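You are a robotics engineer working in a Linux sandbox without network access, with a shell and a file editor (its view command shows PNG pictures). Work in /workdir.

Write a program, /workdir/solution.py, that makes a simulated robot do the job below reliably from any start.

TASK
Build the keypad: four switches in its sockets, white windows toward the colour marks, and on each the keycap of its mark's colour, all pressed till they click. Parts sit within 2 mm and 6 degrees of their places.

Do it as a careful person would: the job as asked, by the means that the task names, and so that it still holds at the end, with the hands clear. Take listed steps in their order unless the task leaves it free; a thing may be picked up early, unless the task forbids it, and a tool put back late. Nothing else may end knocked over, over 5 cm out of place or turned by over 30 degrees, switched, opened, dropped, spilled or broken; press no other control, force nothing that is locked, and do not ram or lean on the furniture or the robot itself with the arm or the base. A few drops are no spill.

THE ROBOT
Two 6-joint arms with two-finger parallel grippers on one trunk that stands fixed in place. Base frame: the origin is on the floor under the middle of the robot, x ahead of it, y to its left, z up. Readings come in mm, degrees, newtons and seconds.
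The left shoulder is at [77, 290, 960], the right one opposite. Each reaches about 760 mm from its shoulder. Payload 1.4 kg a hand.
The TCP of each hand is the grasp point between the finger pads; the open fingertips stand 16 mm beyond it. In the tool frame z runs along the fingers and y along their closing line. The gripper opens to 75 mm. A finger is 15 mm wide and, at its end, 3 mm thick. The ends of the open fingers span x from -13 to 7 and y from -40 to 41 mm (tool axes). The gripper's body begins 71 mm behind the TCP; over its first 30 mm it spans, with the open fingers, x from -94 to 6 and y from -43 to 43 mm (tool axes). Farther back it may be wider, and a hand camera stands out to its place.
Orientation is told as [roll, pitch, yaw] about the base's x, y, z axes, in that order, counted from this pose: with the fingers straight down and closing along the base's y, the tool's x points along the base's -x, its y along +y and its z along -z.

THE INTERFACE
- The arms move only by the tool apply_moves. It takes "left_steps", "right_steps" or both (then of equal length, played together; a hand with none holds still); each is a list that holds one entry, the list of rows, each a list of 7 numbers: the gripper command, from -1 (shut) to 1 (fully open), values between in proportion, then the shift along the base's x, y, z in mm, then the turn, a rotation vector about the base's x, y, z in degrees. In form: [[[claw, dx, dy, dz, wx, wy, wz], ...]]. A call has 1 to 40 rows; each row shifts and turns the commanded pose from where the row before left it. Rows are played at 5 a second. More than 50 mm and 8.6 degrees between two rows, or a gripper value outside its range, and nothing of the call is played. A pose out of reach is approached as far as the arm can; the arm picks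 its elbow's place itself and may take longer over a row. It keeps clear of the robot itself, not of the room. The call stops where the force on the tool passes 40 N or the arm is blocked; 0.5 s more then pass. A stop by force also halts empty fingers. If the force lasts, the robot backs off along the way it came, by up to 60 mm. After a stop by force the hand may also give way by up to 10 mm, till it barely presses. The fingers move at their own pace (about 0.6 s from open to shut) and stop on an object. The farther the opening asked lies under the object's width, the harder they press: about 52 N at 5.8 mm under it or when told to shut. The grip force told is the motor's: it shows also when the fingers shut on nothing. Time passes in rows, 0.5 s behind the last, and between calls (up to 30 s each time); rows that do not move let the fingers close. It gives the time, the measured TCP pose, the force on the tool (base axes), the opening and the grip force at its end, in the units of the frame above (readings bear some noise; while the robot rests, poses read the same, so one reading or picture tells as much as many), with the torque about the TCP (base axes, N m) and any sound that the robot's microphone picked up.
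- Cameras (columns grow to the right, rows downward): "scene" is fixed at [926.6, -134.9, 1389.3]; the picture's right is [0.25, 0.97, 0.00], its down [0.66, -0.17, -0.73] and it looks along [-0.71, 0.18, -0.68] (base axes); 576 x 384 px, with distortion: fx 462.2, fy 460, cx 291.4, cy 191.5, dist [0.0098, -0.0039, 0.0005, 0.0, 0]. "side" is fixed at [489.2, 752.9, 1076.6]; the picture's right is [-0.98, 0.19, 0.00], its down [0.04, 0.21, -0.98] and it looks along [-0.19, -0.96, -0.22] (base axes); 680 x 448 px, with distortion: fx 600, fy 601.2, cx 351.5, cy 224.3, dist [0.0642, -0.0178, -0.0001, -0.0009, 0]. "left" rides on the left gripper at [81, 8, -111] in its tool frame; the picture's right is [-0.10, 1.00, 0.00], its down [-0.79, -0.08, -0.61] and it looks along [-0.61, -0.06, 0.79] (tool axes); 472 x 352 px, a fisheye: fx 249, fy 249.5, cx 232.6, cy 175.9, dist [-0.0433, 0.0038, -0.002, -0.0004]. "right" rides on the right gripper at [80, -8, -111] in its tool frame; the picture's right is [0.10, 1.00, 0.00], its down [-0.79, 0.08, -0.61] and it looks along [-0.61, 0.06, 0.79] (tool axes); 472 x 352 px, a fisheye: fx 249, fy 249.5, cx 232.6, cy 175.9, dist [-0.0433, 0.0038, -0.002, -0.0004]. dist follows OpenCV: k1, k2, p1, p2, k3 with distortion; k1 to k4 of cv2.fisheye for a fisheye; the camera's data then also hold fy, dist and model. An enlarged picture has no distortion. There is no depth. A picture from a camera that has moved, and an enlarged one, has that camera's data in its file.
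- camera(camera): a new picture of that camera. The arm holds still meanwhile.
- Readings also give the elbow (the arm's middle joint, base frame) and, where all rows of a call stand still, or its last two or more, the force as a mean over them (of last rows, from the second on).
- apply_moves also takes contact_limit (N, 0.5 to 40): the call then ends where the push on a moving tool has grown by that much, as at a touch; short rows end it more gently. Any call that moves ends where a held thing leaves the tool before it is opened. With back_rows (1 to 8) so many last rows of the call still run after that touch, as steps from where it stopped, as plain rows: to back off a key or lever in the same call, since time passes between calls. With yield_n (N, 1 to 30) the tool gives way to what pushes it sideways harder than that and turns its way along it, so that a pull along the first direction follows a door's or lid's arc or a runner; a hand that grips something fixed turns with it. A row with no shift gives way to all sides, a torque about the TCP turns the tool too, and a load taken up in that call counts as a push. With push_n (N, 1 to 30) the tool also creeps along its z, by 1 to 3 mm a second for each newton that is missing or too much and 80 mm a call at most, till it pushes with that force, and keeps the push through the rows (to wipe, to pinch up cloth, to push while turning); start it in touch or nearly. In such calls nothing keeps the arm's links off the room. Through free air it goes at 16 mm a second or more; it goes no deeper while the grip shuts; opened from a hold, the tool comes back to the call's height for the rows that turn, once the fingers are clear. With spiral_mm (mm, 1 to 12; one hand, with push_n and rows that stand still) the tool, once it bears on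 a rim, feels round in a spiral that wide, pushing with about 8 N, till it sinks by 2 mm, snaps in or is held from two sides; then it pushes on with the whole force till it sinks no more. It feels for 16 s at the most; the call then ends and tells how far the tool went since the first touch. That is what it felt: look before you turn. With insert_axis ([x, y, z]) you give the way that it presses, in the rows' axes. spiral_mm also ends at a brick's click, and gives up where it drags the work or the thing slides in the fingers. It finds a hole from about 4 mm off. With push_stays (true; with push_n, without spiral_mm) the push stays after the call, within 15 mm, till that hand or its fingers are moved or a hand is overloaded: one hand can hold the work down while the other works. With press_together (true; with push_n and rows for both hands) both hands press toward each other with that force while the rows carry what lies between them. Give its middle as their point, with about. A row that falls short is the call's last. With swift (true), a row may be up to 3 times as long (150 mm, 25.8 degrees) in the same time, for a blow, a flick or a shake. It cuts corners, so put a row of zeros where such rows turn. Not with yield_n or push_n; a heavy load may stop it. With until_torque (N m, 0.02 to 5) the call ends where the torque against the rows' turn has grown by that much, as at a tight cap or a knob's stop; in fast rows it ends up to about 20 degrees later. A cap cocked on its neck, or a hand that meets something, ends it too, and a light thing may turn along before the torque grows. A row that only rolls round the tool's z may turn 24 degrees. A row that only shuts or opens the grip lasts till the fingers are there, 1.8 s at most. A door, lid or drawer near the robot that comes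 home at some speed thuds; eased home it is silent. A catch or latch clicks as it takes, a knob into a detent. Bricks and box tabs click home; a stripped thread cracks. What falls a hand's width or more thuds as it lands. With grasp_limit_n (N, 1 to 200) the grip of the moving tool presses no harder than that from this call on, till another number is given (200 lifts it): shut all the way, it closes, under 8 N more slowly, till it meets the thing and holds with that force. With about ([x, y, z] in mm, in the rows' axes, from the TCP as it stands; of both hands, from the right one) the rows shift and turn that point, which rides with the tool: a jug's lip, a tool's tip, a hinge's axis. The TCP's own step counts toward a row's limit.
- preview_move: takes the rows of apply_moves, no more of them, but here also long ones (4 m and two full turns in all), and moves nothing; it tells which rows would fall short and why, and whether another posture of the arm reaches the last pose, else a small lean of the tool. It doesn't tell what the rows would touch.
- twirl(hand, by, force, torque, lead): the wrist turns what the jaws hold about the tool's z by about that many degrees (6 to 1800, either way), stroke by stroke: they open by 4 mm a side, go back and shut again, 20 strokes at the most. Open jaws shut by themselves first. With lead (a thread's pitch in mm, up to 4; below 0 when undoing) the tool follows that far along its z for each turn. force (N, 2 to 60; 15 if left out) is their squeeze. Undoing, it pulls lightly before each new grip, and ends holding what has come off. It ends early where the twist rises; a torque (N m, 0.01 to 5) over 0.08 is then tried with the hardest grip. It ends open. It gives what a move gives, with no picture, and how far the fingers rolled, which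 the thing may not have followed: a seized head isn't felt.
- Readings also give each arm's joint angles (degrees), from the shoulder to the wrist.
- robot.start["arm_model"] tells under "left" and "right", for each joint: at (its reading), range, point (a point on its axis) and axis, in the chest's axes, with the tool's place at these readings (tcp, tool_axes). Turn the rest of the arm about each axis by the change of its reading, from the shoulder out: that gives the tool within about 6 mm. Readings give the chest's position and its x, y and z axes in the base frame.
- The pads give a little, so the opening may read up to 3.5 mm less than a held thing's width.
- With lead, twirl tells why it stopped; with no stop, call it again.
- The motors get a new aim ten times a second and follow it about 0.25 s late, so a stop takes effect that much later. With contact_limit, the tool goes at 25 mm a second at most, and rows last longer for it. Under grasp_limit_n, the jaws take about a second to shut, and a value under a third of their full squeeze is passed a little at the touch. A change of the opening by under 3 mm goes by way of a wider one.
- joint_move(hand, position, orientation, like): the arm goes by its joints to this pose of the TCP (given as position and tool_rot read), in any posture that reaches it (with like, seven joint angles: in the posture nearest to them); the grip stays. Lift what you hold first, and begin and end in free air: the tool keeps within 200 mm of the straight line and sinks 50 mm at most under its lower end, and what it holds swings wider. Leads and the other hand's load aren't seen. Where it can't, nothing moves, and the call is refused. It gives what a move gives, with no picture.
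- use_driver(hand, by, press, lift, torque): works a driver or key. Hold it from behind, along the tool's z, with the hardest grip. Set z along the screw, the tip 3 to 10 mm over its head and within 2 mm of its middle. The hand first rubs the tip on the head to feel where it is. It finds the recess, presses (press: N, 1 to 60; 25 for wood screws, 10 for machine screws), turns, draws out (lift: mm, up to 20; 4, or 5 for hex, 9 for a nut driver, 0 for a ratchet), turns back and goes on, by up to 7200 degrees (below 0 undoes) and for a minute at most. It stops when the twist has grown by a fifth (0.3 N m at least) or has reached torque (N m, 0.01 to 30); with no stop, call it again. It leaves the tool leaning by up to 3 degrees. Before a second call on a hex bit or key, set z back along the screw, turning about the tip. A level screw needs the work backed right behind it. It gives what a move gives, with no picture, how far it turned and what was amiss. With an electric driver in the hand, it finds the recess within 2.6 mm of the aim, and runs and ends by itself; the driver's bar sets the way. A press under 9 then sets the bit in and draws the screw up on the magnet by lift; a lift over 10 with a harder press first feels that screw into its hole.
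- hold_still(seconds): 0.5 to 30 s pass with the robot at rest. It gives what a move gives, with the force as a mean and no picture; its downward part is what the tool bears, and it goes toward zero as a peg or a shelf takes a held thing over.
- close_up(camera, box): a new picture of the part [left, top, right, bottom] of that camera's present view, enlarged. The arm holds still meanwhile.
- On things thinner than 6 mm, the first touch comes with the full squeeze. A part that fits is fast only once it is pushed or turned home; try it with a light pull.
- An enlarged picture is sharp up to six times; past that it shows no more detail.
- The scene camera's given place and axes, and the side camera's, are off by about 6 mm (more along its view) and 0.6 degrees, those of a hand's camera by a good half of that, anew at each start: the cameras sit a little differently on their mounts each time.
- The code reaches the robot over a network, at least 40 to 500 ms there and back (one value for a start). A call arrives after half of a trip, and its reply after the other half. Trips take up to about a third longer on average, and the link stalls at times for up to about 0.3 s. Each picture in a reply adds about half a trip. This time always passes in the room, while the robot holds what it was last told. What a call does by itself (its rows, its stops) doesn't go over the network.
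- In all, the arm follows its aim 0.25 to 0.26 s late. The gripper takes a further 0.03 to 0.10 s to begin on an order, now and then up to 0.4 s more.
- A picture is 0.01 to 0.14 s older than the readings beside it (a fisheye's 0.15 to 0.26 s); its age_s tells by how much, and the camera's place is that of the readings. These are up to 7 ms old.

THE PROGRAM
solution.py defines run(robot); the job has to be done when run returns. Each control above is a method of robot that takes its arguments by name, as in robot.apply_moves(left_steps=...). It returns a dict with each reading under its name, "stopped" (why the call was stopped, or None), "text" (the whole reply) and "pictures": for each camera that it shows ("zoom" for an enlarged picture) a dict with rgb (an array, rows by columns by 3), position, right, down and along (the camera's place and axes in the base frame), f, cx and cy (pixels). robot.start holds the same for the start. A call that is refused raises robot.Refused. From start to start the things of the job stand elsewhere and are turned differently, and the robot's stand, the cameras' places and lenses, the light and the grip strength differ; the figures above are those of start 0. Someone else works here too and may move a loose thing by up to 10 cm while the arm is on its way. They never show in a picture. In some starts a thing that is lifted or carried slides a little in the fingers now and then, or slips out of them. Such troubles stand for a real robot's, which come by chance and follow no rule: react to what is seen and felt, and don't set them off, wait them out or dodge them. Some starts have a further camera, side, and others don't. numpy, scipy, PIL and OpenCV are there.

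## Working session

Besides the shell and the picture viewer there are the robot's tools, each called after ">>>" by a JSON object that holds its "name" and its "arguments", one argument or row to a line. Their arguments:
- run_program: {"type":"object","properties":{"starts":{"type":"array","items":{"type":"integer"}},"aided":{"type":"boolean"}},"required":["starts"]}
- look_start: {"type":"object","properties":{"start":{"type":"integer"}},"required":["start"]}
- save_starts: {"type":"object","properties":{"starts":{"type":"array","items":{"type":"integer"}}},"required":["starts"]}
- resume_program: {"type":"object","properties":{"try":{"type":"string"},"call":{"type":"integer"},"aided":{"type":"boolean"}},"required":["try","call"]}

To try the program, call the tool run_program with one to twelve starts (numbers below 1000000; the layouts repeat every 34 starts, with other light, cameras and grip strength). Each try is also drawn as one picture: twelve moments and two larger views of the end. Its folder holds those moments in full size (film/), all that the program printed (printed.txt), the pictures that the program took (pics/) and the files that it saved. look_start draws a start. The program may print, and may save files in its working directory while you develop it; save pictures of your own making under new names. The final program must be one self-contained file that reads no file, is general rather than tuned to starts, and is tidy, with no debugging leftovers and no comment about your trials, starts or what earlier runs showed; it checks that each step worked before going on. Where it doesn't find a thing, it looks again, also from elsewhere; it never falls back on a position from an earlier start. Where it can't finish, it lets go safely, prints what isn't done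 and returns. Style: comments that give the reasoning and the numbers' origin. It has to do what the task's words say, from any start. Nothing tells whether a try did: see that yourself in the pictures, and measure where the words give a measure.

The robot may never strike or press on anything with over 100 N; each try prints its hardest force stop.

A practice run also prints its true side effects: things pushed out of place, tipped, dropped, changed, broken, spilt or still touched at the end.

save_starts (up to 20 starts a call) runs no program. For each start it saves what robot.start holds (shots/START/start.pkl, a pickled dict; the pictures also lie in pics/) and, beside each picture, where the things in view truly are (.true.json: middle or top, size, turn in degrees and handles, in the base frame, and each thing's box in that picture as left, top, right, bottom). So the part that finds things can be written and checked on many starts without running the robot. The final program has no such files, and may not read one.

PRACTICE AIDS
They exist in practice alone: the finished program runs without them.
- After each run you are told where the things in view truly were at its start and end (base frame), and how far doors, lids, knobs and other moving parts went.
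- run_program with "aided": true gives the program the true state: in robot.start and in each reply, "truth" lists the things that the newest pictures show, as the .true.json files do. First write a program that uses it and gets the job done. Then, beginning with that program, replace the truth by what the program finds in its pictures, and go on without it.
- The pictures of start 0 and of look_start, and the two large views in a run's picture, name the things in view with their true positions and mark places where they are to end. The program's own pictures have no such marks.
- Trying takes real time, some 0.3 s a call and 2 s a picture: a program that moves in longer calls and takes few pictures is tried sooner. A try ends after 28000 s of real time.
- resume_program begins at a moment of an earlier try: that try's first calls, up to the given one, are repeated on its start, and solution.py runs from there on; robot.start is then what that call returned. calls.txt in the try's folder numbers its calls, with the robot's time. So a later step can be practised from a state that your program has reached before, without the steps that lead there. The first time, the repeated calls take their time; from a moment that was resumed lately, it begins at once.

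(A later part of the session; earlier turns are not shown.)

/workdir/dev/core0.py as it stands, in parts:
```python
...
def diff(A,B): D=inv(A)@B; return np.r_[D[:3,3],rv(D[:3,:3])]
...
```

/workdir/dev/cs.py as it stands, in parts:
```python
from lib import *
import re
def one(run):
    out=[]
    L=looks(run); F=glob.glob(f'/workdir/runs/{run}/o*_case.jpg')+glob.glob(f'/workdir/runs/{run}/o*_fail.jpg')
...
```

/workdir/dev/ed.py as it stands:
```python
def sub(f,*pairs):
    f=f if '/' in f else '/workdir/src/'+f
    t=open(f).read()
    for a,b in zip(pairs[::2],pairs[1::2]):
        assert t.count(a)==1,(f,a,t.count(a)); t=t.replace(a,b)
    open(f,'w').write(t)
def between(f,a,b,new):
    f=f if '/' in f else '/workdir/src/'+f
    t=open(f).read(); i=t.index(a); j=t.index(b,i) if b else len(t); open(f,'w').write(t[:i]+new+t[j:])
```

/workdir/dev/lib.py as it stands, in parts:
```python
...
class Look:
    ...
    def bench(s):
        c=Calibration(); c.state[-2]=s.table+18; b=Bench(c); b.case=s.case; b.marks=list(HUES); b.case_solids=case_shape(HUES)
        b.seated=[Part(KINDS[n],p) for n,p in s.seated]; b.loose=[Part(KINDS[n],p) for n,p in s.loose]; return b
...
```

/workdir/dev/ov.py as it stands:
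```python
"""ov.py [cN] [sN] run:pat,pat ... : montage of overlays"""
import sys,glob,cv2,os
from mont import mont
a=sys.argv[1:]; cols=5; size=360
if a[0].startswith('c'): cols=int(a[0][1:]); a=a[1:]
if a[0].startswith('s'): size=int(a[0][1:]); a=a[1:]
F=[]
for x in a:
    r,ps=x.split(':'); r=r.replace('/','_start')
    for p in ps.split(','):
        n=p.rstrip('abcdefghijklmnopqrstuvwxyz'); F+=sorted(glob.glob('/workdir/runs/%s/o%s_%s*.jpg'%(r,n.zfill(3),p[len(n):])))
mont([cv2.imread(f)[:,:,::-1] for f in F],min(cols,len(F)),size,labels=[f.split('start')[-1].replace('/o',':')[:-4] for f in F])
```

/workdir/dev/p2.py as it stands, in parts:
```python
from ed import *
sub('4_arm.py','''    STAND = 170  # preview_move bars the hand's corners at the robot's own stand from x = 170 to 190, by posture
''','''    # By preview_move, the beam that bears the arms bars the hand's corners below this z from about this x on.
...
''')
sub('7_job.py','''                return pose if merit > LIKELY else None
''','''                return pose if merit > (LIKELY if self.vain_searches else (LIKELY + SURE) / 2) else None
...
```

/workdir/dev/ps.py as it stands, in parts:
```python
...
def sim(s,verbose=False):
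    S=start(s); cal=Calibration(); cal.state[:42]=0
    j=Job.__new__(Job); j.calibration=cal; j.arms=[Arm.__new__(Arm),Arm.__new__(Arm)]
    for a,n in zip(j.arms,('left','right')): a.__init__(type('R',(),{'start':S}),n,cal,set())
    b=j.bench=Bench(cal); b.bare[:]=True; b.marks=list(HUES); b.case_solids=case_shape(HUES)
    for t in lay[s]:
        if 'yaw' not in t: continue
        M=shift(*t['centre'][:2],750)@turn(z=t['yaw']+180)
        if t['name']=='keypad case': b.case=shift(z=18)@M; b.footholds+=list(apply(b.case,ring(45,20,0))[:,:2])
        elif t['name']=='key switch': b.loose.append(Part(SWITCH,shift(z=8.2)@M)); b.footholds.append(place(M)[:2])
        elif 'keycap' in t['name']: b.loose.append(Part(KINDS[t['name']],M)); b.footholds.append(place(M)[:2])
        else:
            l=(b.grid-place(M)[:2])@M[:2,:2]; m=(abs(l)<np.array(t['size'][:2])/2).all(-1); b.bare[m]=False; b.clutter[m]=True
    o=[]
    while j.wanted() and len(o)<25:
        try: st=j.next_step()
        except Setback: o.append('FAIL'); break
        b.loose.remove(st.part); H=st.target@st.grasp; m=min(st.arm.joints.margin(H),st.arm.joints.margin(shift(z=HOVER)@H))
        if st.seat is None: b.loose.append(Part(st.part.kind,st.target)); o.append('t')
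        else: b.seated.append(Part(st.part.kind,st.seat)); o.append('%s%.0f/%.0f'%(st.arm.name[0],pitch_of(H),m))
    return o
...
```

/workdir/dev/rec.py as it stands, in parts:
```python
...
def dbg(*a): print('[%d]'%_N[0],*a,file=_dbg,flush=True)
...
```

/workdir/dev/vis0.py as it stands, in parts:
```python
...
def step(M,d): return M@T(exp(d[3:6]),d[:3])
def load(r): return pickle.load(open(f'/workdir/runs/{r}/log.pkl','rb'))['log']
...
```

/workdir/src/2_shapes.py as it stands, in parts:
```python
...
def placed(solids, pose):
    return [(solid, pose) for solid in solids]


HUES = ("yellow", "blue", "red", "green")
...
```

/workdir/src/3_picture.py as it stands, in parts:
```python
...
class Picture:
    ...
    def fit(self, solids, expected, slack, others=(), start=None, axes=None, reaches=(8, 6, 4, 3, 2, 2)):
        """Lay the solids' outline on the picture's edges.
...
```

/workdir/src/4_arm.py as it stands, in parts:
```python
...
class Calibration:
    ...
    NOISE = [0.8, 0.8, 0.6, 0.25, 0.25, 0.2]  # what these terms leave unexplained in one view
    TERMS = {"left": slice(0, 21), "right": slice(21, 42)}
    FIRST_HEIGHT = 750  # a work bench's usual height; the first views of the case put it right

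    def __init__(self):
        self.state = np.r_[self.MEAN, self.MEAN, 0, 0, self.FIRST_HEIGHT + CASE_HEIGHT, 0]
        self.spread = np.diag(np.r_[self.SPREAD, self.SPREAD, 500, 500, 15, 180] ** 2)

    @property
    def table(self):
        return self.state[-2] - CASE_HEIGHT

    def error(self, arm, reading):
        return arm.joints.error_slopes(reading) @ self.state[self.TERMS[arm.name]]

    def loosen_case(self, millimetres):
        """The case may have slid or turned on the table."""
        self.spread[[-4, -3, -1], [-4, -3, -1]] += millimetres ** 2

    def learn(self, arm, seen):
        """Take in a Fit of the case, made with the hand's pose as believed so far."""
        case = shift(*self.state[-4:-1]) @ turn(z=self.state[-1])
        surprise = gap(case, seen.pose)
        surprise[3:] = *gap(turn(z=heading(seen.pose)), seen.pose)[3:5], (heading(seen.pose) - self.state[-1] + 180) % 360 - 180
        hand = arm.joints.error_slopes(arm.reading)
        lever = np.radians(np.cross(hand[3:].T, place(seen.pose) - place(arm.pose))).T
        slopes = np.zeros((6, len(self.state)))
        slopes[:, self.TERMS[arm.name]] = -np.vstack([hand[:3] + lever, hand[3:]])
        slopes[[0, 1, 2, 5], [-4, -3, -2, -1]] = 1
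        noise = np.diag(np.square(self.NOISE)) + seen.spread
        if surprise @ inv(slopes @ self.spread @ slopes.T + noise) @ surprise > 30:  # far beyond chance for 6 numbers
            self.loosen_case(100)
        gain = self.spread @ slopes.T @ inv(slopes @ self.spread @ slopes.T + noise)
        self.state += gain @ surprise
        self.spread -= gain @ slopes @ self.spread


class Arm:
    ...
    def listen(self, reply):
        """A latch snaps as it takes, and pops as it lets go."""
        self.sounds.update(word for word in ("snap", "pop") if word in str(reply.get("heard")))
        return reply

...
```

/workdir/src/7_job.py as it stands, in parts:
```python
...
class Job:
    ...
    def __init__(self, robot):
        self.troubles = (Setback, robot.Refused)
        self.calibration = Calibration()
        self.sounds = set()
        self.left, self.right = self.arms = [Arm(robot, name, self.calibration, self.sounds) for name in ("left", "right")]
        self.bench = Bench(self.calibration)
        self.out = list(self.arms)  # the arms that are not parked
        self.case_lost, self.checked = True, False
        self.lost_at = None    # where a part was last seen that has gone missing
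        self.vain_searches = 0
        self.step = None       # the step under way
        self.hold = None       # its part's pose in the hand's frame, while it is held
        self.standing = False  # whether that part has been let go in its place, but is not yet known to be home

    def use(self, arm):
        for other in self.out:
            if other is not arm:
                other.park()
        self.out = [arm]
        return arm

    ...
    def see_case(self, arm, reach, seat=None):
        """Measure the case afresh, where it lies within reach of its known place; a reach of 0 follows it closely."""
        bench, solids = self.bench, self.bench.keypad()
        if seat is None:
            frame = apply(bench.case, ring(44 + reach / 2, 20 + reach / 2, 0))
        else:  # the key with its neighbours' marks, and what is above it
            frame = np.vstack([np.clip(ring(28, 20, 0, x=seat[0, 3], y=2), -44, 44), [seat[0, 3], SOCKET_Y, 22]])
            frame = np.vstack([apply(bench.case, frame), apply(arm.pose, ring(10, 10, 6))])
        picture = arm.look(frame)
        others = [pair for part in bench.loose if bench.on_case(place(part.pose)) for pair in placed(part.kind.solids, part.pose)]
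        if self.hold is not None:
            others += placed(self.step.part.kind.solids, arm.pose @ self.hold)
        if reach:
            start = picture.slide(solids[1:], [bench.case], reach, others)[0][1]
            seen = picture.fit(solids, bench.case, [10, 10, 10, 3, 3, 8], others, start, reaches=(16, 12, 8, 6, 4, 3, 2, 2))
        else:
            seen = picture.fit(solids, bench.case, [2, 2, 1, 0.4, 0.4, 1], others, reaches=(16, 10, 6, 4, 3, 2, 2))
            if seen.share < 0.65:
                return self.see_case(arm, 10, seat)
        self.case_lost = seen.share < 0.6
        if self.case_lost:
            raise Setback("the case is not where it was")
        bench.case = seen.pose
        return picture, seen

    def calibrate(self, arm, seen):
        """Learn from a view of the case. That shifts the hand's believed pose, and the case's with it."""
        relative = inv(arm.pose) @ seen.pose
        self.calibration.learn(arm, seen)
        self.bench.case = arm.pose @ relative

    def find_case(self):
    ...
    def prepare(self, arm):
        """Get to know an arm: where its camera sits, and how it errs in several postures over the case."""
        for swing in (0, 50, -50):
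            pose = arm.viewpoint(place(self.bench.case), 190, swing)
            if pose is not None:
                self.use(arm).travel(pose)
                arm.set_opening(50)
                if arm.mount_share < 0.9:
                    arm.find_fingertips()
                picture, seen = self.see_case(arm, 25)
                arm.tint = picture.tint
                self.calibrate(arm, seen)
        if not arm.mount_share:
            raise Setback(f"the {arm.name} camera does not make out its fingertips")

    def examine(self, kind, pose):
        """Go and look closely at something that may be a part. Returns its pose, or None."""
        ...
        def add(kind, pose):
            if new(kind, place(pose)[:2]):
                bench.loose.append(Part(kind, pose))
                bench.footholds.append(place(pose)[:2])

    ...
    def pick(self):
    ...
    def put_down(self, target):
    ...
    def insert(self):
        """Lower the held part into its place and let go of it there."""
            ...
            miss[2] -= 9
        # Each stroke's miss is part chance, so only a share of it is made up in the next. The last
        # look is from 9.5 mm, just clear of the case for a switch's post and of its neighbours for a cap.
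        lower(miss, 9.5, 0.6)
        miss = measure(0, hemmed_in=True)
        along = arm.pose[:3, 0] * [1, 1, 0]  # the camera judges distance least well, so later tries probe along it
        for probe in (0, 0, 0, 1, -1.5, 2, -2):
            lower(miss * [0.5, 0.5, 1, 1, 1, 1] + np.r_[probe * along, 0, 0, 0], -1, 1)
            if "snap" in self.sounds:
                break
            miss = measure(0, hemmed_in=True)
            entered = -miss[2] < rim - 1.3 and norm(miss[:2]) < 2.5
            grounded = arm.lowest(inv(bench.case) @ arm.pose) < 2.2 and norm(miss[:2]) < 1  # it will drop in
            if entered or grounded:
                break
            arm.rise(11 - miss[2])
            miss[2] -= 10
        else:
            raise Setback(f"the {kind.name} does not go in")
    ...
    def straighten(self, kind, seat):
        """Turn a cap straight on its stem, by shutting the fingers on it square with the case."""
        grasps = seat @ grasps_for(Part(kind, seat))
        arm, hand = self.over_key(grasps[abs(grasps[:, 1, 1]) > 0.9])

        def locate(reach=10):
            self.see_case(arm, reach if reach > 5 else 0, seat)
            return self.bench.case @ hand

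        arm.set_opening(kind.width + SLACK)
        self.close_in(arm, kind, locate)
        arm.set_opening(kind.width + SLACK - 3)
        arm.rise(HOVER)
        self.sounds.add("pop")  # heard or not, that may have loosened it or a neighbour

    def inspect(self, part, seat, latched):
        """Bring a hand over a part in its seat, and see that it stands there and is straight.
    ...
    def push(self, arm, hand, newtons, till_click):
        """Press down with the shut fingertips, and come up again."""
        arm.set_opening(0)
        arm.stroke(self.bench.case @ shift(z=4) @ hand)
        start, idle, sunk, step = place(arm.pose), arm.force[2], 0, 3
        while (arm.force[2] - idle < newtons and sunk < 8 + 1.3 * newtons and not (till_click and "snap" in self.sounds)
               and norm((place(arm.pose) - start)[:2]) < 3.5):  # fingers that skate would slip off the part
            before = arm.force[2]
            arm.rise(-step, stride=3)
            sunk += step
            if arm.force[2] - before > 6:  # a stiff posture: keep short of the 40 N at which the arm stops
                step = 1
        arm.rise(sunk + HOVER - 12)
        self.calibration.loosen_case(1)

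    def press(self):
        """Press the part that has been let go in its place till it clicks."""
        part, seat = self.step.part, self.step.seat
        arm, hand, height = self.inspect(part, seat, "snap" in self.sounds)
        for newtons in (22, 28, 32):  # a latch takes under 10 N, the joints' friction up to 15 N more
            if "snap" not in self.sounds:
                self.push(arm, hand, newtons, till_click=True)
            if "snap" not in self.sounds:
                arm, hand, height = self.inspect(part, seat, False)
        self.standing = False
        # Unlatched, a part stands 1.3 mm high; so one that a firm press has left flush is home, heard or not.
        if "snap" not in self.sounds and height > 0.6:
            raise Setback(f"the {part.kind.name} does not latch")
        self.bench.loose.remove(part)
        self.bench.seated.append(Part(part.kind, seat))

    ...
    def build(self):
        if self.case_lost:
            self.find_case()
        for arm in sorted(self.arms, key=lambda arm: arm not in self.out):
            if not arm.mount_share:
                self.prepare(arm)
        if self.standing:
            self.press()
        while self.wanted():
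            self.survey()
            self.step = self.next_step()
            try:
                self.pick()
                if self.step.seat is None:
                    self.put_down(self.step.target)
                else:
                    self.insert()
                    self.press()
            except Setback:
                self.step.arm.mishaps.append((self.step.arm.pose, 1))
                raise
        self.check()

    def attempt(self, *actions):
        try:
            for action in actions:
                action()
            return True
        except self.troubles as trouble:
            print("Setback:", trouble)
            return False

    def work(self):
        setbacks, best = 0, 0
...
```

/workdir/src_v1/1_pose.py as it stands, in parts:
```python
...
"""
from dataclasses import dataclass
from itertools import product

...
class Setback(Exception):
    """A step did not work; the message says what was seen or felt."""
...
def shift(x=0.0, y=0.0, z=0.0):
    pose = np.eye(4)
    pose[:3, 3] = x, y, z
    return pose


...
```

```bash
cd /workdir/dev; grep -v identify /workdir/runs/025_start53/dbg.txt | grep -B4 -A3 'SETBACK' | cut -c1-130 | head -50
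```

```text
[246]  held 0.87 0.0 -0.0 -0.0 0.0 0.1 -0.1 | at 0.7 0.6 31.8 -0.1 0.2 -0.1 F1
[256]  part 0.76 1.0 1.5 0.5 98.4 -27.3 0.3 | miss 0.7 0.8 -25.3
[256] STEP switch (421 100 753.0 h-109 t102) right pitch 47>-20 table (420 80 751.7 h-60 t35) cost 18.2 t476
[260]  part 0.79 0.7 0.8 -4.4 -16.3 4.8 -0.9 | miss 0.7 0.6 -34.5
[260] SETBACK the switch lies otherwise than it did 0.76
[260] STEP switch (422 101 748.6 h80 t85) left pitch -10>40 table (440 80 751.7 h60 t35) cost 15.5 t428
[266]  part 0.87 -1.7 -1.1 5.3 -10.8 -89.9 -5.0 | miss -0.3 -1.5 -22.7
[266] SETBACK the switch lies otherwise than it did 0.52
[266] STEP switch (420 100 754.0 h165 t103) left pitch -28>40 table (460 100 751.7 h-60 t35) cost 19.8 t508
[270]  part 0.81 -3.4 -0.2 -2.3 0.0 0.2 0.0 | miss -2.3 -0.3 -32.9
[272]  part 0.82 0.2 0.6 -0.8 0.5 -0.3 -0.2 | miss -0.8 0.7 -14.7
--
[280]  held 0.78 0.0 -0.0 0.0 -0.1 0.1 -0.2 | at 0.1 -0.7 31.2 -0.1 -0.2 -0.1 F0
[290]  part 0.73 0.8 -1.1 2.7 2.6 -5.1 -0.0 | miss 1.3 -0.2 -24.3
[290] STEP switch (463 100 754.4 h-60 t29) left pitch -4>25 table (460 100 752.4 h-90 t0) cost 8.3 t549
[294]  part 0.94 -3.5 1.9 -2.7 -40.8 -22.0 -77.8 | miss -4.4 -3.2 -30.9
[294] SETBACK the switch lies otherwise than it did 0.94
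[294] STEP switch (459 102 751.8 h-151 t32) left pitch -7>25 table (460 100 752.4 h-120 t0) cost 9.5 t556
[298]  part 0.94 0.0 1.2 0.3 -0.1 0.0 0.1 | miss 0.8 1.0 -30.8
[300]  part 0.86 -0.2 -0.1 -0.4 0.0 0.1 -0.0 | miss -0.9 1.0 -14.7
```

```bash
cd /workdir/dev; cat > t.py <<'E'
import pickle,numpy as np
np.set_printoptions(precision=2,suppress=True,linewidth=170)
R=pickle.load(open('/tmp/cs.pkl','rb'))
print('good with low colour score')
for r in R:
    if r[4]>=.6 and r[7]<.25: print(r[0],r[1:4],np.array(r[4:9]))
print('alias with high score')
for r in R:
    if r[13]>12 and r[12]>-.08 and r[9]>.4: print(r[0],r[1:4],np.array(r[9:]))
E
python3 t.py | head -50
```

```text
good with low colour score
024_start39 (90, False, 0) [  0.87   1.   148.     0.19   0.3 ]
024_start47 (284, False, 4) [  0.94   1.   167.     0.2    2.72]
025_start52 (81, False, 0) [  0.95   0.96 303.     0.25   0.3 ]
025_start52 (90, False, 0) [  0.93   0.99 370.    -0.05   3.25]
025_start52 (275, False, 4) [  0.85   0.99 141.     0.25   0.61]
025_start52 (277, False, 4) [  0.83   0.99 130.     0.12   0.29]
025_start52 (279, False, 4) [  0.83   0.97 118.     0.08   0.18]
025_start52 (288, False, 4) [  0.79   0.86 311.    -0.29   0.89]
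025_start52 (481, False, 7) [  0.68   0.99 336.     0.05   1.89]
025_start54 (337, False, 7) [  0.93   1.   332.    -0.66   2.53]
025_start54 (339, False, 7) [  0.9    0.99 368.    -1.1    0.48]
025_start54 (341, False, 7) [  0.9    1.   358.    -0.91   0.12]
025_start59 (463, False, 8) [  0.86   1.   148.     0.09   0.77]
alias with high score
025_start37 (96, False, 0) [ 0.52  0.42 33.   -0.06 18.25]
025_start52 (279, False, 4) [ 0.53  0.   10.   -0.02 20.84]
025_start52 (281, False, 4) [ 0.73  0.    0.    0.   18.9 ]
025_start53 (371, False, 4) [ 0.49  0.    0.    0.   27.13]
025_start57 (293, False, 5) [ 0.41  0.   13.   -0.06 23.93]
025_start59 (27, False, 0) [  0.97   1.   150.     1.45  13.38]
```

```bash
cd /workdir/dev; python3 - <<'E'
from ed import *
sub('7_job.py','''            seen = picture.fit(solids, bench.case, [2, 2, 1, 0.4, 0.4, 1], others, reaches=(16, 10, 6, 4, 3, 2, 2))
            if seen.share < 0.65:
                return self.see_case(arm, 10, seat)
        self.case_lost = seen.share < 0.6
        if self.case_lost:
''','''            seen = picture.fit(solids, bench.case, [2, 2, 1, 0.4, 0.4, 1], others, reaches=(16, 10, 6, 4, 3, 2, 2))
        # Twisted caps and glare on the case spoil its outline; then the marks alone have to bear the fit out.
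        marks = [solid for solid in bench.case_solids if solid.colour in HUES]
        others += placed([solid for solid in solids if solid not in marks], seen.pose)
        self.case_lost = seen.share < 0.63 and picture.fit(marks, seen.pose, [0.05] * 6, others, reaches=(2,)).share < 0.85
        if self.case_lost and not reach:
            return self.see_case(arm, 10, seat)
        if self.case_lost:
''','''        relative = inv(arm.pose) @ seen.pose
        self.calibration.learn(arm, seen)
        self.bench.case = arm.pose @ relative
''','''        relative, table = inv(arm.pose) @ seen.pose, self.calibration.table
        self.calibration.learn(arm, seen)
        self.bench.case = arm.pose @ relative
        for part in self.bench.loose:
            part.pose = shift(z=self.calibration.table - table) @ part.pose
''','''        """Learn from a view of the case. That shifts the hand's believed pose, and the case's with it."""''',
'''        """Learn from a view of the case. That shifts the hand's believed pose, the case's, and the table's height."""''',
'''            raise Setback(f"the {arm.name} camera does not make out its fingertips")
''','''            raise Setback(f"the {arm.name} camera does not make out its fingertips")
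        self.unprepared.remove(arm)
''','''        for arm in sorted(self.arms, key=lambda arm: arm not in self.out):
            if not arm.mount_share:
                self.prepare(arm)
''','''        for arm in sorted(self.unprepared, key=lambda arm: arm not in self.out):
            self.prepare(arm)
''','''        self.case_lost, self.checked = True, False
''','''        self.unprepared = list(self.arms)
        self.case_lost, self.checked = True, False
''','''            try:
                self.pick()
                if self.step.seat is None:
                    self.put_down(self.step.target)
                else:
                    self.insert()
                    self.press()
            except Setback:
                self.step.arm.mishaps.append((self.step.arm.pose, 1))
                raise
''','''            self.pick()
            if self.step.seat is None:
                self.put_down(self.step.target)
            else:
                self.insert()
                self.press()
''','''            print("Setback:", trouble)
''','''            print("Setback:", trouble)
            for arm in self.out:
                arm.mishaps.append((arm.pose, 1))
''')
sub('4_arm.py','''        noise = np.diag(np.square(self.NOISE)) + seen.spread
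''','''        # Till the camera's place on the hand has been measured, a view is about five times as far off.
        noise = np.diag(np.square(self.NOISE)) * (1 if arm.mount_share else 25) + seen.spread
''')
E
awk -F'[][]' '$2>=230 && $2<=257' /workdir/runs/025_start53/dbg.txt | cut -c1-130; python3 rc.py 025_start53 240 256; python3 ov.py c4 s330 025/53:243,246,256,260
```

```text
[236]  part 0.89 -0.1 -1.4 7.5 0.1 0.2 -0.2 | miss -1.8 -3.3 -25.1
[238]  part 0.84 0.6 -2.6 -0.5 -0.2 -0.2 -0.3 | miss 0.6 -2.2 -14.6
[240]  part 0.74 -0.6 0.4 -0.1 -0.0 -0.0 0.0 | miss 0.3 -0.3 0.1
[241]  grip 14.5
[243]  held 0.90 0.1 -0.0 -0.1 -1.4 -0.8 -0.2 | at  F-2
[246]  held 0.87 0.0 -0.0 -0.0 0.0 0.1 -0.1 | at 0.7 0.6 31.8 -0.1 0.2 -0.1 F1
[256] identify switch 420.2 98.8 (421 100 753.0 h-109 t102) 0.76 merit 0.97
[256]  part 0.76 1.0 1.5 0.5 98.4 -27.3 0.3 | miss 0.7 0.8 -25.3
[256] STEP switch (421 100 753.0 h-109 t102) right pitch 47>-20 table (420 80 751.7 h-60 t35) cost 18.2 t476
241 r 6 claw -1.00 [0. 0. 0.] -> [0.2 0.2 0.1] [541.  -46.7 773.7  -4.3  11.4 -90.1] F [ 0.  -0.5  0.2] op 14.5  
242 r 7 claw -1.00 [ 0.  0. 30.] -> [-1.5 -0.7 26. ] [539.5 -47.4 799.7  -4.9  11.2 -90.2] F [ 6.5  2.6 -1.7] op 14.5  
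244 r 40 claw -1.00 [-128.1  143.2   12.5] -> [-126.4  143.4   14.6] [413.1  96.  814.3   3.3   7.  165.3] F [ 6.2  8.6 -0.9] op 14.5  
245 r 6 claw -1.00 [ -1.8   0.  -14.7] -> [ -1.3   0.9 -12.8] [411.8  96.9 801.5   3.2   7.  165.4] F [ 0.6 -1.2  1. ] op 14.5  
247 r 12 claw -1.00 [ -0.8  -0.5 -25.9] -> [ -1.3  -1.1 -26.7] [410.5  95.8 774.8   2.9   7.3 165.7] F [-0.7 -0.2  1. ] op 14.5  
248 r 2 claw -1.00 [ 0.  0. -2.] -> [ 0.1 -0.1 -1. ] [410.6  95.7 773.8   2.9   7.3 165.7] F [-0.3  0.7  0.7] op 14.5  
249 r 2 claw -1.00 [ 0.  0. -2.] -> [-0.1  0.2 -2.2] [410.5  95.9 771.6   2.8   7.3 165.7] F [-0.3 -0.9  1.4] op 14.5  
250 r 2 claw -1.00 [ 0.  0. -2.] -> [ 0.   0.1 -2. ] [410.5  96.  769.6   2.8   7.3 165.7] F [-1.1 -1.3 -0.4] op 14.5  
251 r 2 claw -1.00 [ 0.  0. -2.] -> [ 0.1  0.1 -0.5] [410.6  96.1 769.1   2.8   7.3 165.7] F [-1.1 -1.2  2.5] op 14.5  
252 r 2 claw -1.00 [ 0.  0. -2.] -> [ 0.2 -0.7 -0.5] [410.8  95.4 768.6   3.    7.5 165.8] F [-1.2  0.2  5.1] op 14.5  
253 r 2 claw -1.00 [0. 0. 2.] -> [0.2 0.  0.2] [411.   95.4 768.8   3.    7.7 165.8] F [-1.  -0.3  1.8] op 14.5  
254 r 3 claw -0.40 [0. 0. 0.] -> [-0.2  0.  -1. ] [410.8  95.4 767.8   3.    7.5 165.8] F [-1.1 -3.1 -0.4] op 22.5  
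255 r 7 claw -0.40 [ 0.  0. 30.] -> [ 0.2  0.  26.9] [411.   95.4 794.7   3.2   7.4 165.8] F [ 0.7  0.4 -1. ] op 22.5  
```

View /workdir/v/m.png

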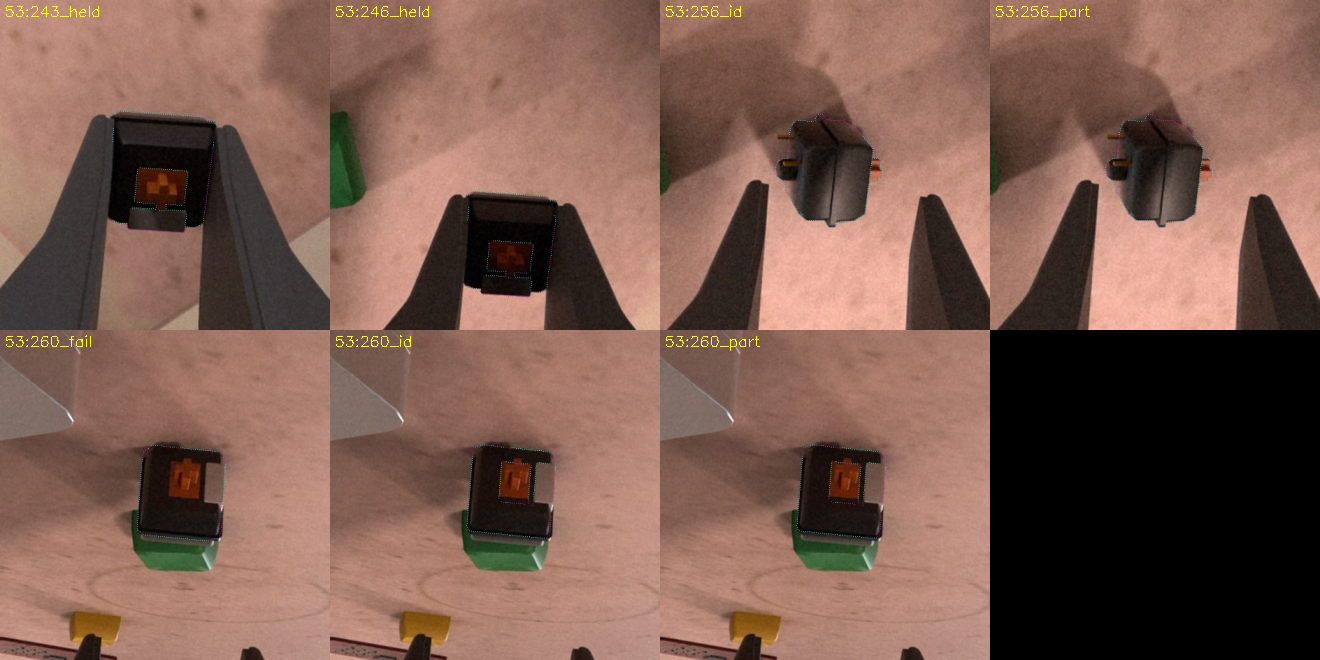

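```bash
cd /workdir/dev; cat > pd.py <<'E'
import glob,re,pickle,sys,numpy as np
np.set_printoptions(precision=1,suppress=True,linewidth=170)
for run in sorted(glob.glob('/workdir/runs/'+sys.argv[1])):
    T=open(run+'/dbg.txt').read().splitlines(); R=None
    for i,l in enumerate(T):
        if 'STEP switch' in l and re.search(r'table \(.* t0\)',l):
            st=0
            for m in T[i+1:i+25]:
                if 'STEP' in m or 'SETBACK' in m: break
                if ' held' in m: st+=1
                if st>=2 and ' part' in m:
                    n=int(m[1:m.index(']')]); v=np.array(m.split('|')[0].split()[3:],float)
                    R=R or pickle.load(open(run+'/rec.pkl','rb'))['calls']; h='left' if ' left ' in l else 'right'
                    z=[R[k][2][h+'_position'][2] for k in range(n-8,n-2) if R[k][0]=='apply_moves']; f=[R[k][2][h+'_ft_force'][2] for k in range(n-8,n-2) if R[k][0]=='apply_moves']
                    print(run[-11:],n,re.search(r'pitch (\S+)',l)[1],'tip %.0f'%np.hypot(*v[3:5]),'turn %.0f'%v[5],np.diff(z),np.array(f)); break
E
python3 pd.py '02[1-5]*'
```

```text
/021_start0 206 0>0 tip 0 turn -0 [-1.6 -0.7 -0.5  0.5  0. ] [1.2 1.5 1.4 7.  1.9 1.7]
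021_start17 293 5>5 tip 0 turn 0 [-1.6 -0.4 -0.7  0.3 -0.5] [1.1 1.9 4.4 4.9 3.5 2.5]
/021_start2 146 40>40 tip 1 turn 0 [-1.3 -0.5 -0.3  0.3  0.4] [ 1.3  3.5  4.6  5.2  3.2 -0.4]
/021_start4 180 30>30 tip 0 turn 0 [-0.3 -0.8 -0.4  0.3 -2.1] [ 1.   3.5  8.9 11.5  7.8  1.5]
/021_start4 363 22>-10 tip 32 turn 1 [-1.3 -1.3 -0.3  0.3 -1. ] [1.2 1.5 2.5 6.  2.3 0.7]
/021_start4 388 27>-5 tip 0 turn -0 [-1.7 -0.3 -0.6  0.3 -2.4] [1.4 1.7 4.3 7.2 4.5 0.3]Traceback (most recent call last):
  File "/workdir/dev/pd.py", line 4, in <module>
    T=open(run+'/dbg.txt').read().splitlines(); R=None
      ~~~~^^^^^^^^^^^^^^^^
FileNotFoundError: [Errno 2] No such file or directory: '/workdir/runs/022_start17/dbg.txt'
```

```bash
cd /workdir/dev; python3 pd.py '02[3-5]*'
```

```text
023_start11 167 -1>30 tip 1 turn 0 [-1.6 -0.9 -0.4  0.5 -0.5] [2.  1.3 4.5 7.1 3.9 1.2]
023_start11 222 31>30 tip 0 turn 0 [-2.1 -0.4 -0.3  0.4 -2. ] [0.8 2.  5.8 7.  3.9 0.6]
023_start12 214 20>-10 tip 1 turn -0 [-1.5 -0.8 -0.3  0.5 -1. ] [0.6 0.8 2.9 4.3 3.2 0.6]
023_start15 220 20>20 tip 0 turn 0 [-1.9 -1.5 -0.4  0.5 -1.8] [1.3 0.4 2.8 6.6 2.1 1. ]
023_start15 308 31>30 tip 1 turn -1 [-1.  -0.5 -0.2  0.5 -1.4] [0.2 1.3 4.6 6.1 3.1 2.2]
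023_start17 230 -0>0 tip 0 turn 1 [-1.3 -0.3 -0.2  0.6 -0.3] [0.5 3.3 6.2 7.  3.5 1.1]
023_start22 121 -0>0 tip 0 turn 0 [-1.8 -0.6 -0.2  0.5 -1.1] [1.2 1.  4.2 6.2 6.6 1.7]
023_start22 218 20>20 tip 0 turn 1 [-1.3 -0.4 -0.4  0.5 -2.3] [1.  3.1 5.5 7.  6.3 1. ]
023_start22 277 35>35 tip 0 turn 0 [-1.7 -0.4 -0.2  0.2  0.6] [1.5 0.4 3.2 3.1 3.6 0.7]
/023_start8 141 20>20 tip 1 turn 0 [-2.1 -0.4 -0.5  0.4  0.5] [1.9 0.6 5.2 7.6 5.5 0.9]
/023_start8 195 30>30 tip 0 turn -0 [-1.7 -0.9 -0.7  0.8 -0.2] [1.8 1.2 4.3 9.8 2.9 1.6]
/023_start8 346 -24>-25 tip 30 turn 7 [-2.3 -0.3 -0.1  0.2 -1.9] [-1.6  1.4  4.9  5.   2.9 -0.2]
/023_start8 370 -5>25 tip 1 turn -0 [-2.5 -0.5 -0.5  0.5  0.5] [ 1.2  1.7  4.5  9.2  4.4 -0.4]
024_start35 170 -5>-5 tip 0 turn -0 [-1.5 -0.5 -0.1  0.4 -2.8] [1.5 2.4 4.6 6.6 4.  0.9]
024_start35 230 25>25 tip 1 turn -0 [-1.9 -0.5 -0.5  0.4  0.3] [0.  1.3 4.3 8.3 3.9 1.9]
024_start37 206 36>35 tip 1 turn -0 [-2.5 -0.9  0.   0.5  0. ] [0.7 1.2 4.3 6.  2.3 1.8]
024_start39 229 -4>25 tip 0 turn 0 [-1.8 -1.1 -0.5  0.5  0. ] [0.7 0.8 4.6 8.9 3.7 3.1]
024_start40 176 0>0 tip 0 turn -0 [-1.5 -0.3 -0.5  0.5 -1.9] [1.2 3.3 6.2 6.9 6.  0.6]
024_start40 237 15>15 tip 0 turn -0 [-2.3 -0.5 -0.4  0.4 -4.2] [ 1.2  1.1  5.3  7.   5.1 -1.7]
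024_start43 200 -0>0 tip 1 turn -0 [-1.9 -0.5 -0.3  0.4 -1.9] [1.8 0.8 4.8 7.2 5.8 0.8]
024_start47 115 -0>0 tip 0 turn 0 [-1.3 -0.5 -0.3  0.3 -1.1] [ 0.5  2.9  8.2 11.5  7.9  3.2]
024_start47 173 30>30 tip 1 turn 0 [-1.9 -0.9 -0.4  0.5 -0.4] [0.7 1.4 3.4 7.2 3.6 1.3]
024_start47 235 36>35 tip 1 turn -0 [-1.2 -0.4 -0.1 -0.1  0.5] [ 0.3 -0.1  2.9  4.6  2.6  0.2]
024_start48 184 1>0 tip 0 turn -0 [-1.6 -0.3 -0.5  0.1 -1.4] [0.6 2.3 6.  7.3 4.7 0. ]
024_start48 244 15>15 tip 0 turn 0 [-1.8 -1.2 -0.5  0.5 -0.1] [0.1 1.6 2.6 5.7 2.8 1.5]
024_start50 233 30>30 tip 1 turn 0 [-1.3 -0.4 -0.6  0.6  0.9] [0.8 2.2 4.1 6.7 3.4 0.4]
025_start37 210 36>35 tip 0 turn 0 [-1.9 -0.4 -0.2  0.3 -0.1] [1.4 1.9 3.5 6.  4.2 2. ]
025_start52 123 20>20 tip 1 turn 0 [-1.1 -1.3 -0.2  0.4  0.8] [0.8 0.3 5.3 8.4 4.6 0.6]
025_start52 188 25>25 tip 0 turn -0 [-1.9 -1.1 -0.4  0.3  0.4] [0.8 0.9 4.8 8.5 6.1 1.5]
025_start53 93 1>0 tip 1 turn 0 [-1.7 -0.3 -0.4  0.3 -2.6] [0.9 3.8 6.2 7.5 6.9 1.2]
025_start53 192 30>30 tip 1 turn -0 [-2.  -0.8 -0.1  0.4 -1.4] [0.2 1.1 4.5 5.1 3.5 1.3]
025_start53 256 -10>-10 tip 102 turn 0 [-2.  -0.5 -0.5  0.2 -1. ] [ 1.4 -0.4  2.5  5.1  1.8 -0.4]
025_start53 318 -7>25 tip 0 turn 1 [-0.6 -0.4 -0.5  0.4 -2.6] [1.1 4.9 7.7 9.3 7.3 0.3]
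025_start55 194 1>0 tip 1 turn -0 [-0.3 -0.8 -0.4  0.6 -4.2] [ 0.7  4.6  6.   9.2  5.9 -0.2]
025_start59 154 30>30 tip 1 turn 0 [-2.  -0.9 -0.4  0.7 -1.3] [1.7 0.8 3.8 6.  5.  1.2]
025_start59 219 25>25 tip 1 turn 0 [-1.2 -0.5 -0.3  0.5 -2.3] [-0.9  3.4  4.7  8.2  3.8  0.6]
```

```bash
cd /workdir/runs; for f in $(grep -l 'HEARD.*pop' */dbg.txt); do echo "== $f"; grep -v identify $f | grep -E 'STEP|held.*at [-0-9]|HEARD' | grep -B5 -A2 'pop' | cut -c1-100 | sed 's/held.*| at/at/' | head -24; done
```

```text
== 015_start1/dbg.txt
[360] STEP red keycap (460 39 739.2 h78 t1) left pitch 20>20 key2 (307 216 769.7 h56 t1) cost 8.0 t6
[374]  at -1.3 -1.4 25.3 -0.2 0.2 0.5 F1
[376]  at 0.9 -0.5 15.1 0.1 -0.0 0.2 F2
[378]  at -0.3 -0.8 6.2 -0.1 0.2 0.4 F2
[379] HEARD snap
[380] HEARD pop
[383] STEP yellow keycap (458 -34 738.3 h67 t1) left pitch 25>25 key0 (338 195 769.5 h56 t1) cost 9.
[397]  at 0.3 -0.9 24.1 0.4 -0.3 -0.1 F1
== 016_start0/dbg.txt
[539] STEP red keycap (588 11 748.3 h16 t1) right pitch 34>35 key2 (439 -58 773.9 h8 t0) cost 28.1 t
[553]  at -0.9 0.7 23.2 0.2 -0.0 0.4 F-0
[555]  at 0.1 -0.3 17.6 0.3 -0.6 0.2 F1
[557]  at 1.1 -1.7 7.8 0.0 -0.1 -0.1 F1
[559]  at 1.2 -1.8 3.4 0.4 -0.3 0.4 F12
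[560] HEARD pop
[562]  at 0.3 0.3 1.1 0.5 -0.8 -1.0 F5
[571] HEARD snap
--
[608] STEP blue keycap (551 -94 748.5 h104 t1) right pitch 30>30 key1 (422 -61 774.7 h98 t1) cost 30
[622]  at 2.1 0.9 26.0 -0.4 -0.4 -0.2 F0
[624]  at -0.0 0.9 16.0 -0.2 -0.5 0.1 F2
[626]  at -1.4 0.2 5.6 -0.1 -0.4 0.2 F1
[628]  at 0.3 0.2 1.2 -0.1 0.1 -0.2 F6
[637] HEARD snap, pop
== 016_start4/dbg.txt
[547] STEP red keycap (457 203 748.9 h55 t1) right pitch 40>40 key2 (524 36 773.5 h68 t0) cost 7.2 t
[564]  at -1.2 0.5 24.2 -0.0 -0.0 0.4 F-1
[566]  at 0.2 -0.5 17.4 -0.1 -0.3 0.2 F1
[568]  at -0.1 -0.3 8.7 -0.2 -0.5 -0.5 F1
[570]  at 0.9 -0.2 1.3 0.2 -0.5 -0.1 F5
[610] HEARD pop
[618] HEARD snap
[621] STEP yellow keycap (441 265 748.4 h-15 t1) left pitch 0>0 table (440 80 748.6 h-75 t0) cost 7.
== 016_start7/dbg.txt
[354] HEARD snap
[357] STEP red keycap (453 -14 741.4 h66 t1) right pitch 20>20 key2 (320 46 771.7 h42 t0) cost 7.4 t
[371]  at -2.7 0.5 23.3 -0.4 0.0 0.3 F2
[373]  at 0.3 -1.4 15.0 -0.3 0.5 0.0 F2
[375]  at 1.1 -1.5 6.3 -0.0 0.4 -0.0 F1
[376] HEARD pop
[377]  at -0.4 -0.2 1.0 0.3 0.4 0.1 F3
[386] HEARD snap
== 024_start35/dbg.txt
[77] STEP switch (353 68 744.6 h103 t1) left pitch -0>-0 key0 (341 195 757.6 h146 t0) cost 0.0 t139
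[91]  at 0.2 0.8 28.0 -0.9 0.0 0.7 F1
[93]  at -0.0 1.7 16.4 -0.2 -0.1 0.2 F2
[95]  at 0.1 1.9 8.6 0.1 -1.1 -0.4 F0
[96] HEARD snap
[98] HEARD pop
[103] STEP switch (498 -14 743.5 h149 t0) left pitch 20>21 key1 (326 206 757.2 h146 t1) cost 2.5 t18
[123]  at -2.9 -1.5 25.3 0.7 1.0 -0.2 F1
--
[230] STEP switch (401 160 751.5 h150 t1) left pitch -4>-5 key3 (293 227 760.1 h145 t1) cost 0.4 t38
[244]  at -1.0 0.0 25.7 -0.1 -0.6 -0.6 F-1
[246]  at -0.1 0.2 17.5 -0.0 -0.4 -0.6 F0
[248]  at -0.5 0.2 8.9 -0.1 -1.0 -0.1 F2
[249] HEARD snap
[250] HEARD pop
[251] HEARD snap
[256] STEP blue keycap (441 205 735.9 h27 t0) left pitch 15>15 key1 (325 205 766.7 h-34 t1) cost 10.
== 025_start52/dbg.txt
[438]  at 0.3 -0.5 32.5 0.2 -0.3 -0.4 F1
[448] STEP blue keycap (401 42 747.7 h90 t0) left pitch -5>-5 key1 (295 43 771.8 h111 t1) cost 0.4 t
[464]  at 0.6 -0.5 26.2 0.4 -0.2 0.3 F0
[466]  at 0.3 -0.4 16.6 0.2 -0.4 0.2 F-0
[468]  at 0.5 -0.0 10.2 -0.1 -0.4 -0.0 F2
[469] HEARD pop
[470]  at 0.8 0.4 3.1 -0.2 -0.4 -0.1 F8
[471] HEARD pop
[474]  at -0.3 0.8 2.5 -0.8 0.2 -0.4 F5
[526] HEARD snap
```

```bash
cd /workdir/dev; python3 - <<'E'
from ed import *
sub('1_pose.py','from dataclasses import dataclass\n','import re\nfrom dataclasses import dataclass\n')
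sub('4_arm.py','''        self.sounds.update(word for word in ("snap", "pop") if word in str(reply.get("heard")))
''','''        self.sounds += re.findall("snap|pop", str(reply.get("heard")))
''')
sub('7_job.py','self.sounds = set()','self.sounds = []  # what has been heard of latches since the present part was picked up',
'''    def use(self, arm):
''','''    @property
    def clicked(self):
        return self.sounds[-1:] == ["snap"]

    def use(self, arm):
''','''            if "snap" in self.sounds:
                break
''','''            if self.clicked:
                break
''','self.sounds.add("pop")','self.sounds.append("pop")',
'''not (till_click and "snap" in self.sounds)''','''not (till_click and self.clicked)''',
'''            if "snap" not in self.sounds:
                self.push(arm, hand, newtons, till_click=True)
            if "snap" not in self.sounds:
                arm, hand, height = self.inspect(part, seat, False)
''','''            if not self.clicked:
                self.push(arm, hand, newtons, till_click=True)
            if not self.clicked:
                arm, hand, height = self.inspect(part, seat, "snap" in self.sounds)
''','''        if "snap" not in self.sounds and height > 0.6:''','''        if not self.clicked and height > 0.6:''')
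sub('/workdir/dev/ps.py','n,cal,set())','n,cal,[])')
E
grep -n 'sounds' ../src/*.py; cat build.py; python3 build.py rec.py trace.py
```

```text
../src/4_arm.py:139:    def __init__(self, robot, name, calibration, sounds):
../src/4_arm.py:140:        self.robot, self.name, self.calibration, self.sounds = robot, name, calibration, sounds
../src/4_arm.py:154:        self.sounds += re.findall("snap|pop", str(reply.get("heard")))
../src/7_job.py:17:        self.sounds = []  # what has been heard of latches since the present part was picked up
../src/7_job.py:18:        self.left, self.right = self.arms = [Arm(robot, name, self.calibration, self.sounds) for name in ("left", "right")]
../src/7_job.py:31:        return self.sounds[-1:] == ["snap"]
../src/7_job.py:280:        self.sounds.clear()
../src/7_job.py:395:        self.sounds.append("pop")  # heard or not, that may have loosened it or a neighbour
../src/7_job.py:446:        arm, hand, height = self.inspect(part, seat, "snap" in self.sounds)
../src/7_job.py:451:                arm, hand, height = self.inspect(part, seat, "snap" in self.sounds)
../src/7_job.py:470:        elif "snap" in self.sounds and self.step.seat is not None:
../src/7_job.py:497:            self.sounds.clear()
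../src/7_job.py:501:            if not self.sounds:
"""build.py [extra files]: concatenates src modules (+ extras) into solution.py"""
import sys,glob,os
src=sorted(glob.glob('/workdir/src/[0-9]*.py'))
t=''.join(open(f).read() for f in src)+''.join('\n'+open('/workdir/dev/'+f).read() for f in sys.argv[1:])
compile(t,'solution.py','exec'); open('/workdir/solution.py','w').write(t.rstrip('\n')+'\n')
print(len(t.splitlines()),'lines')
1630 lines
```

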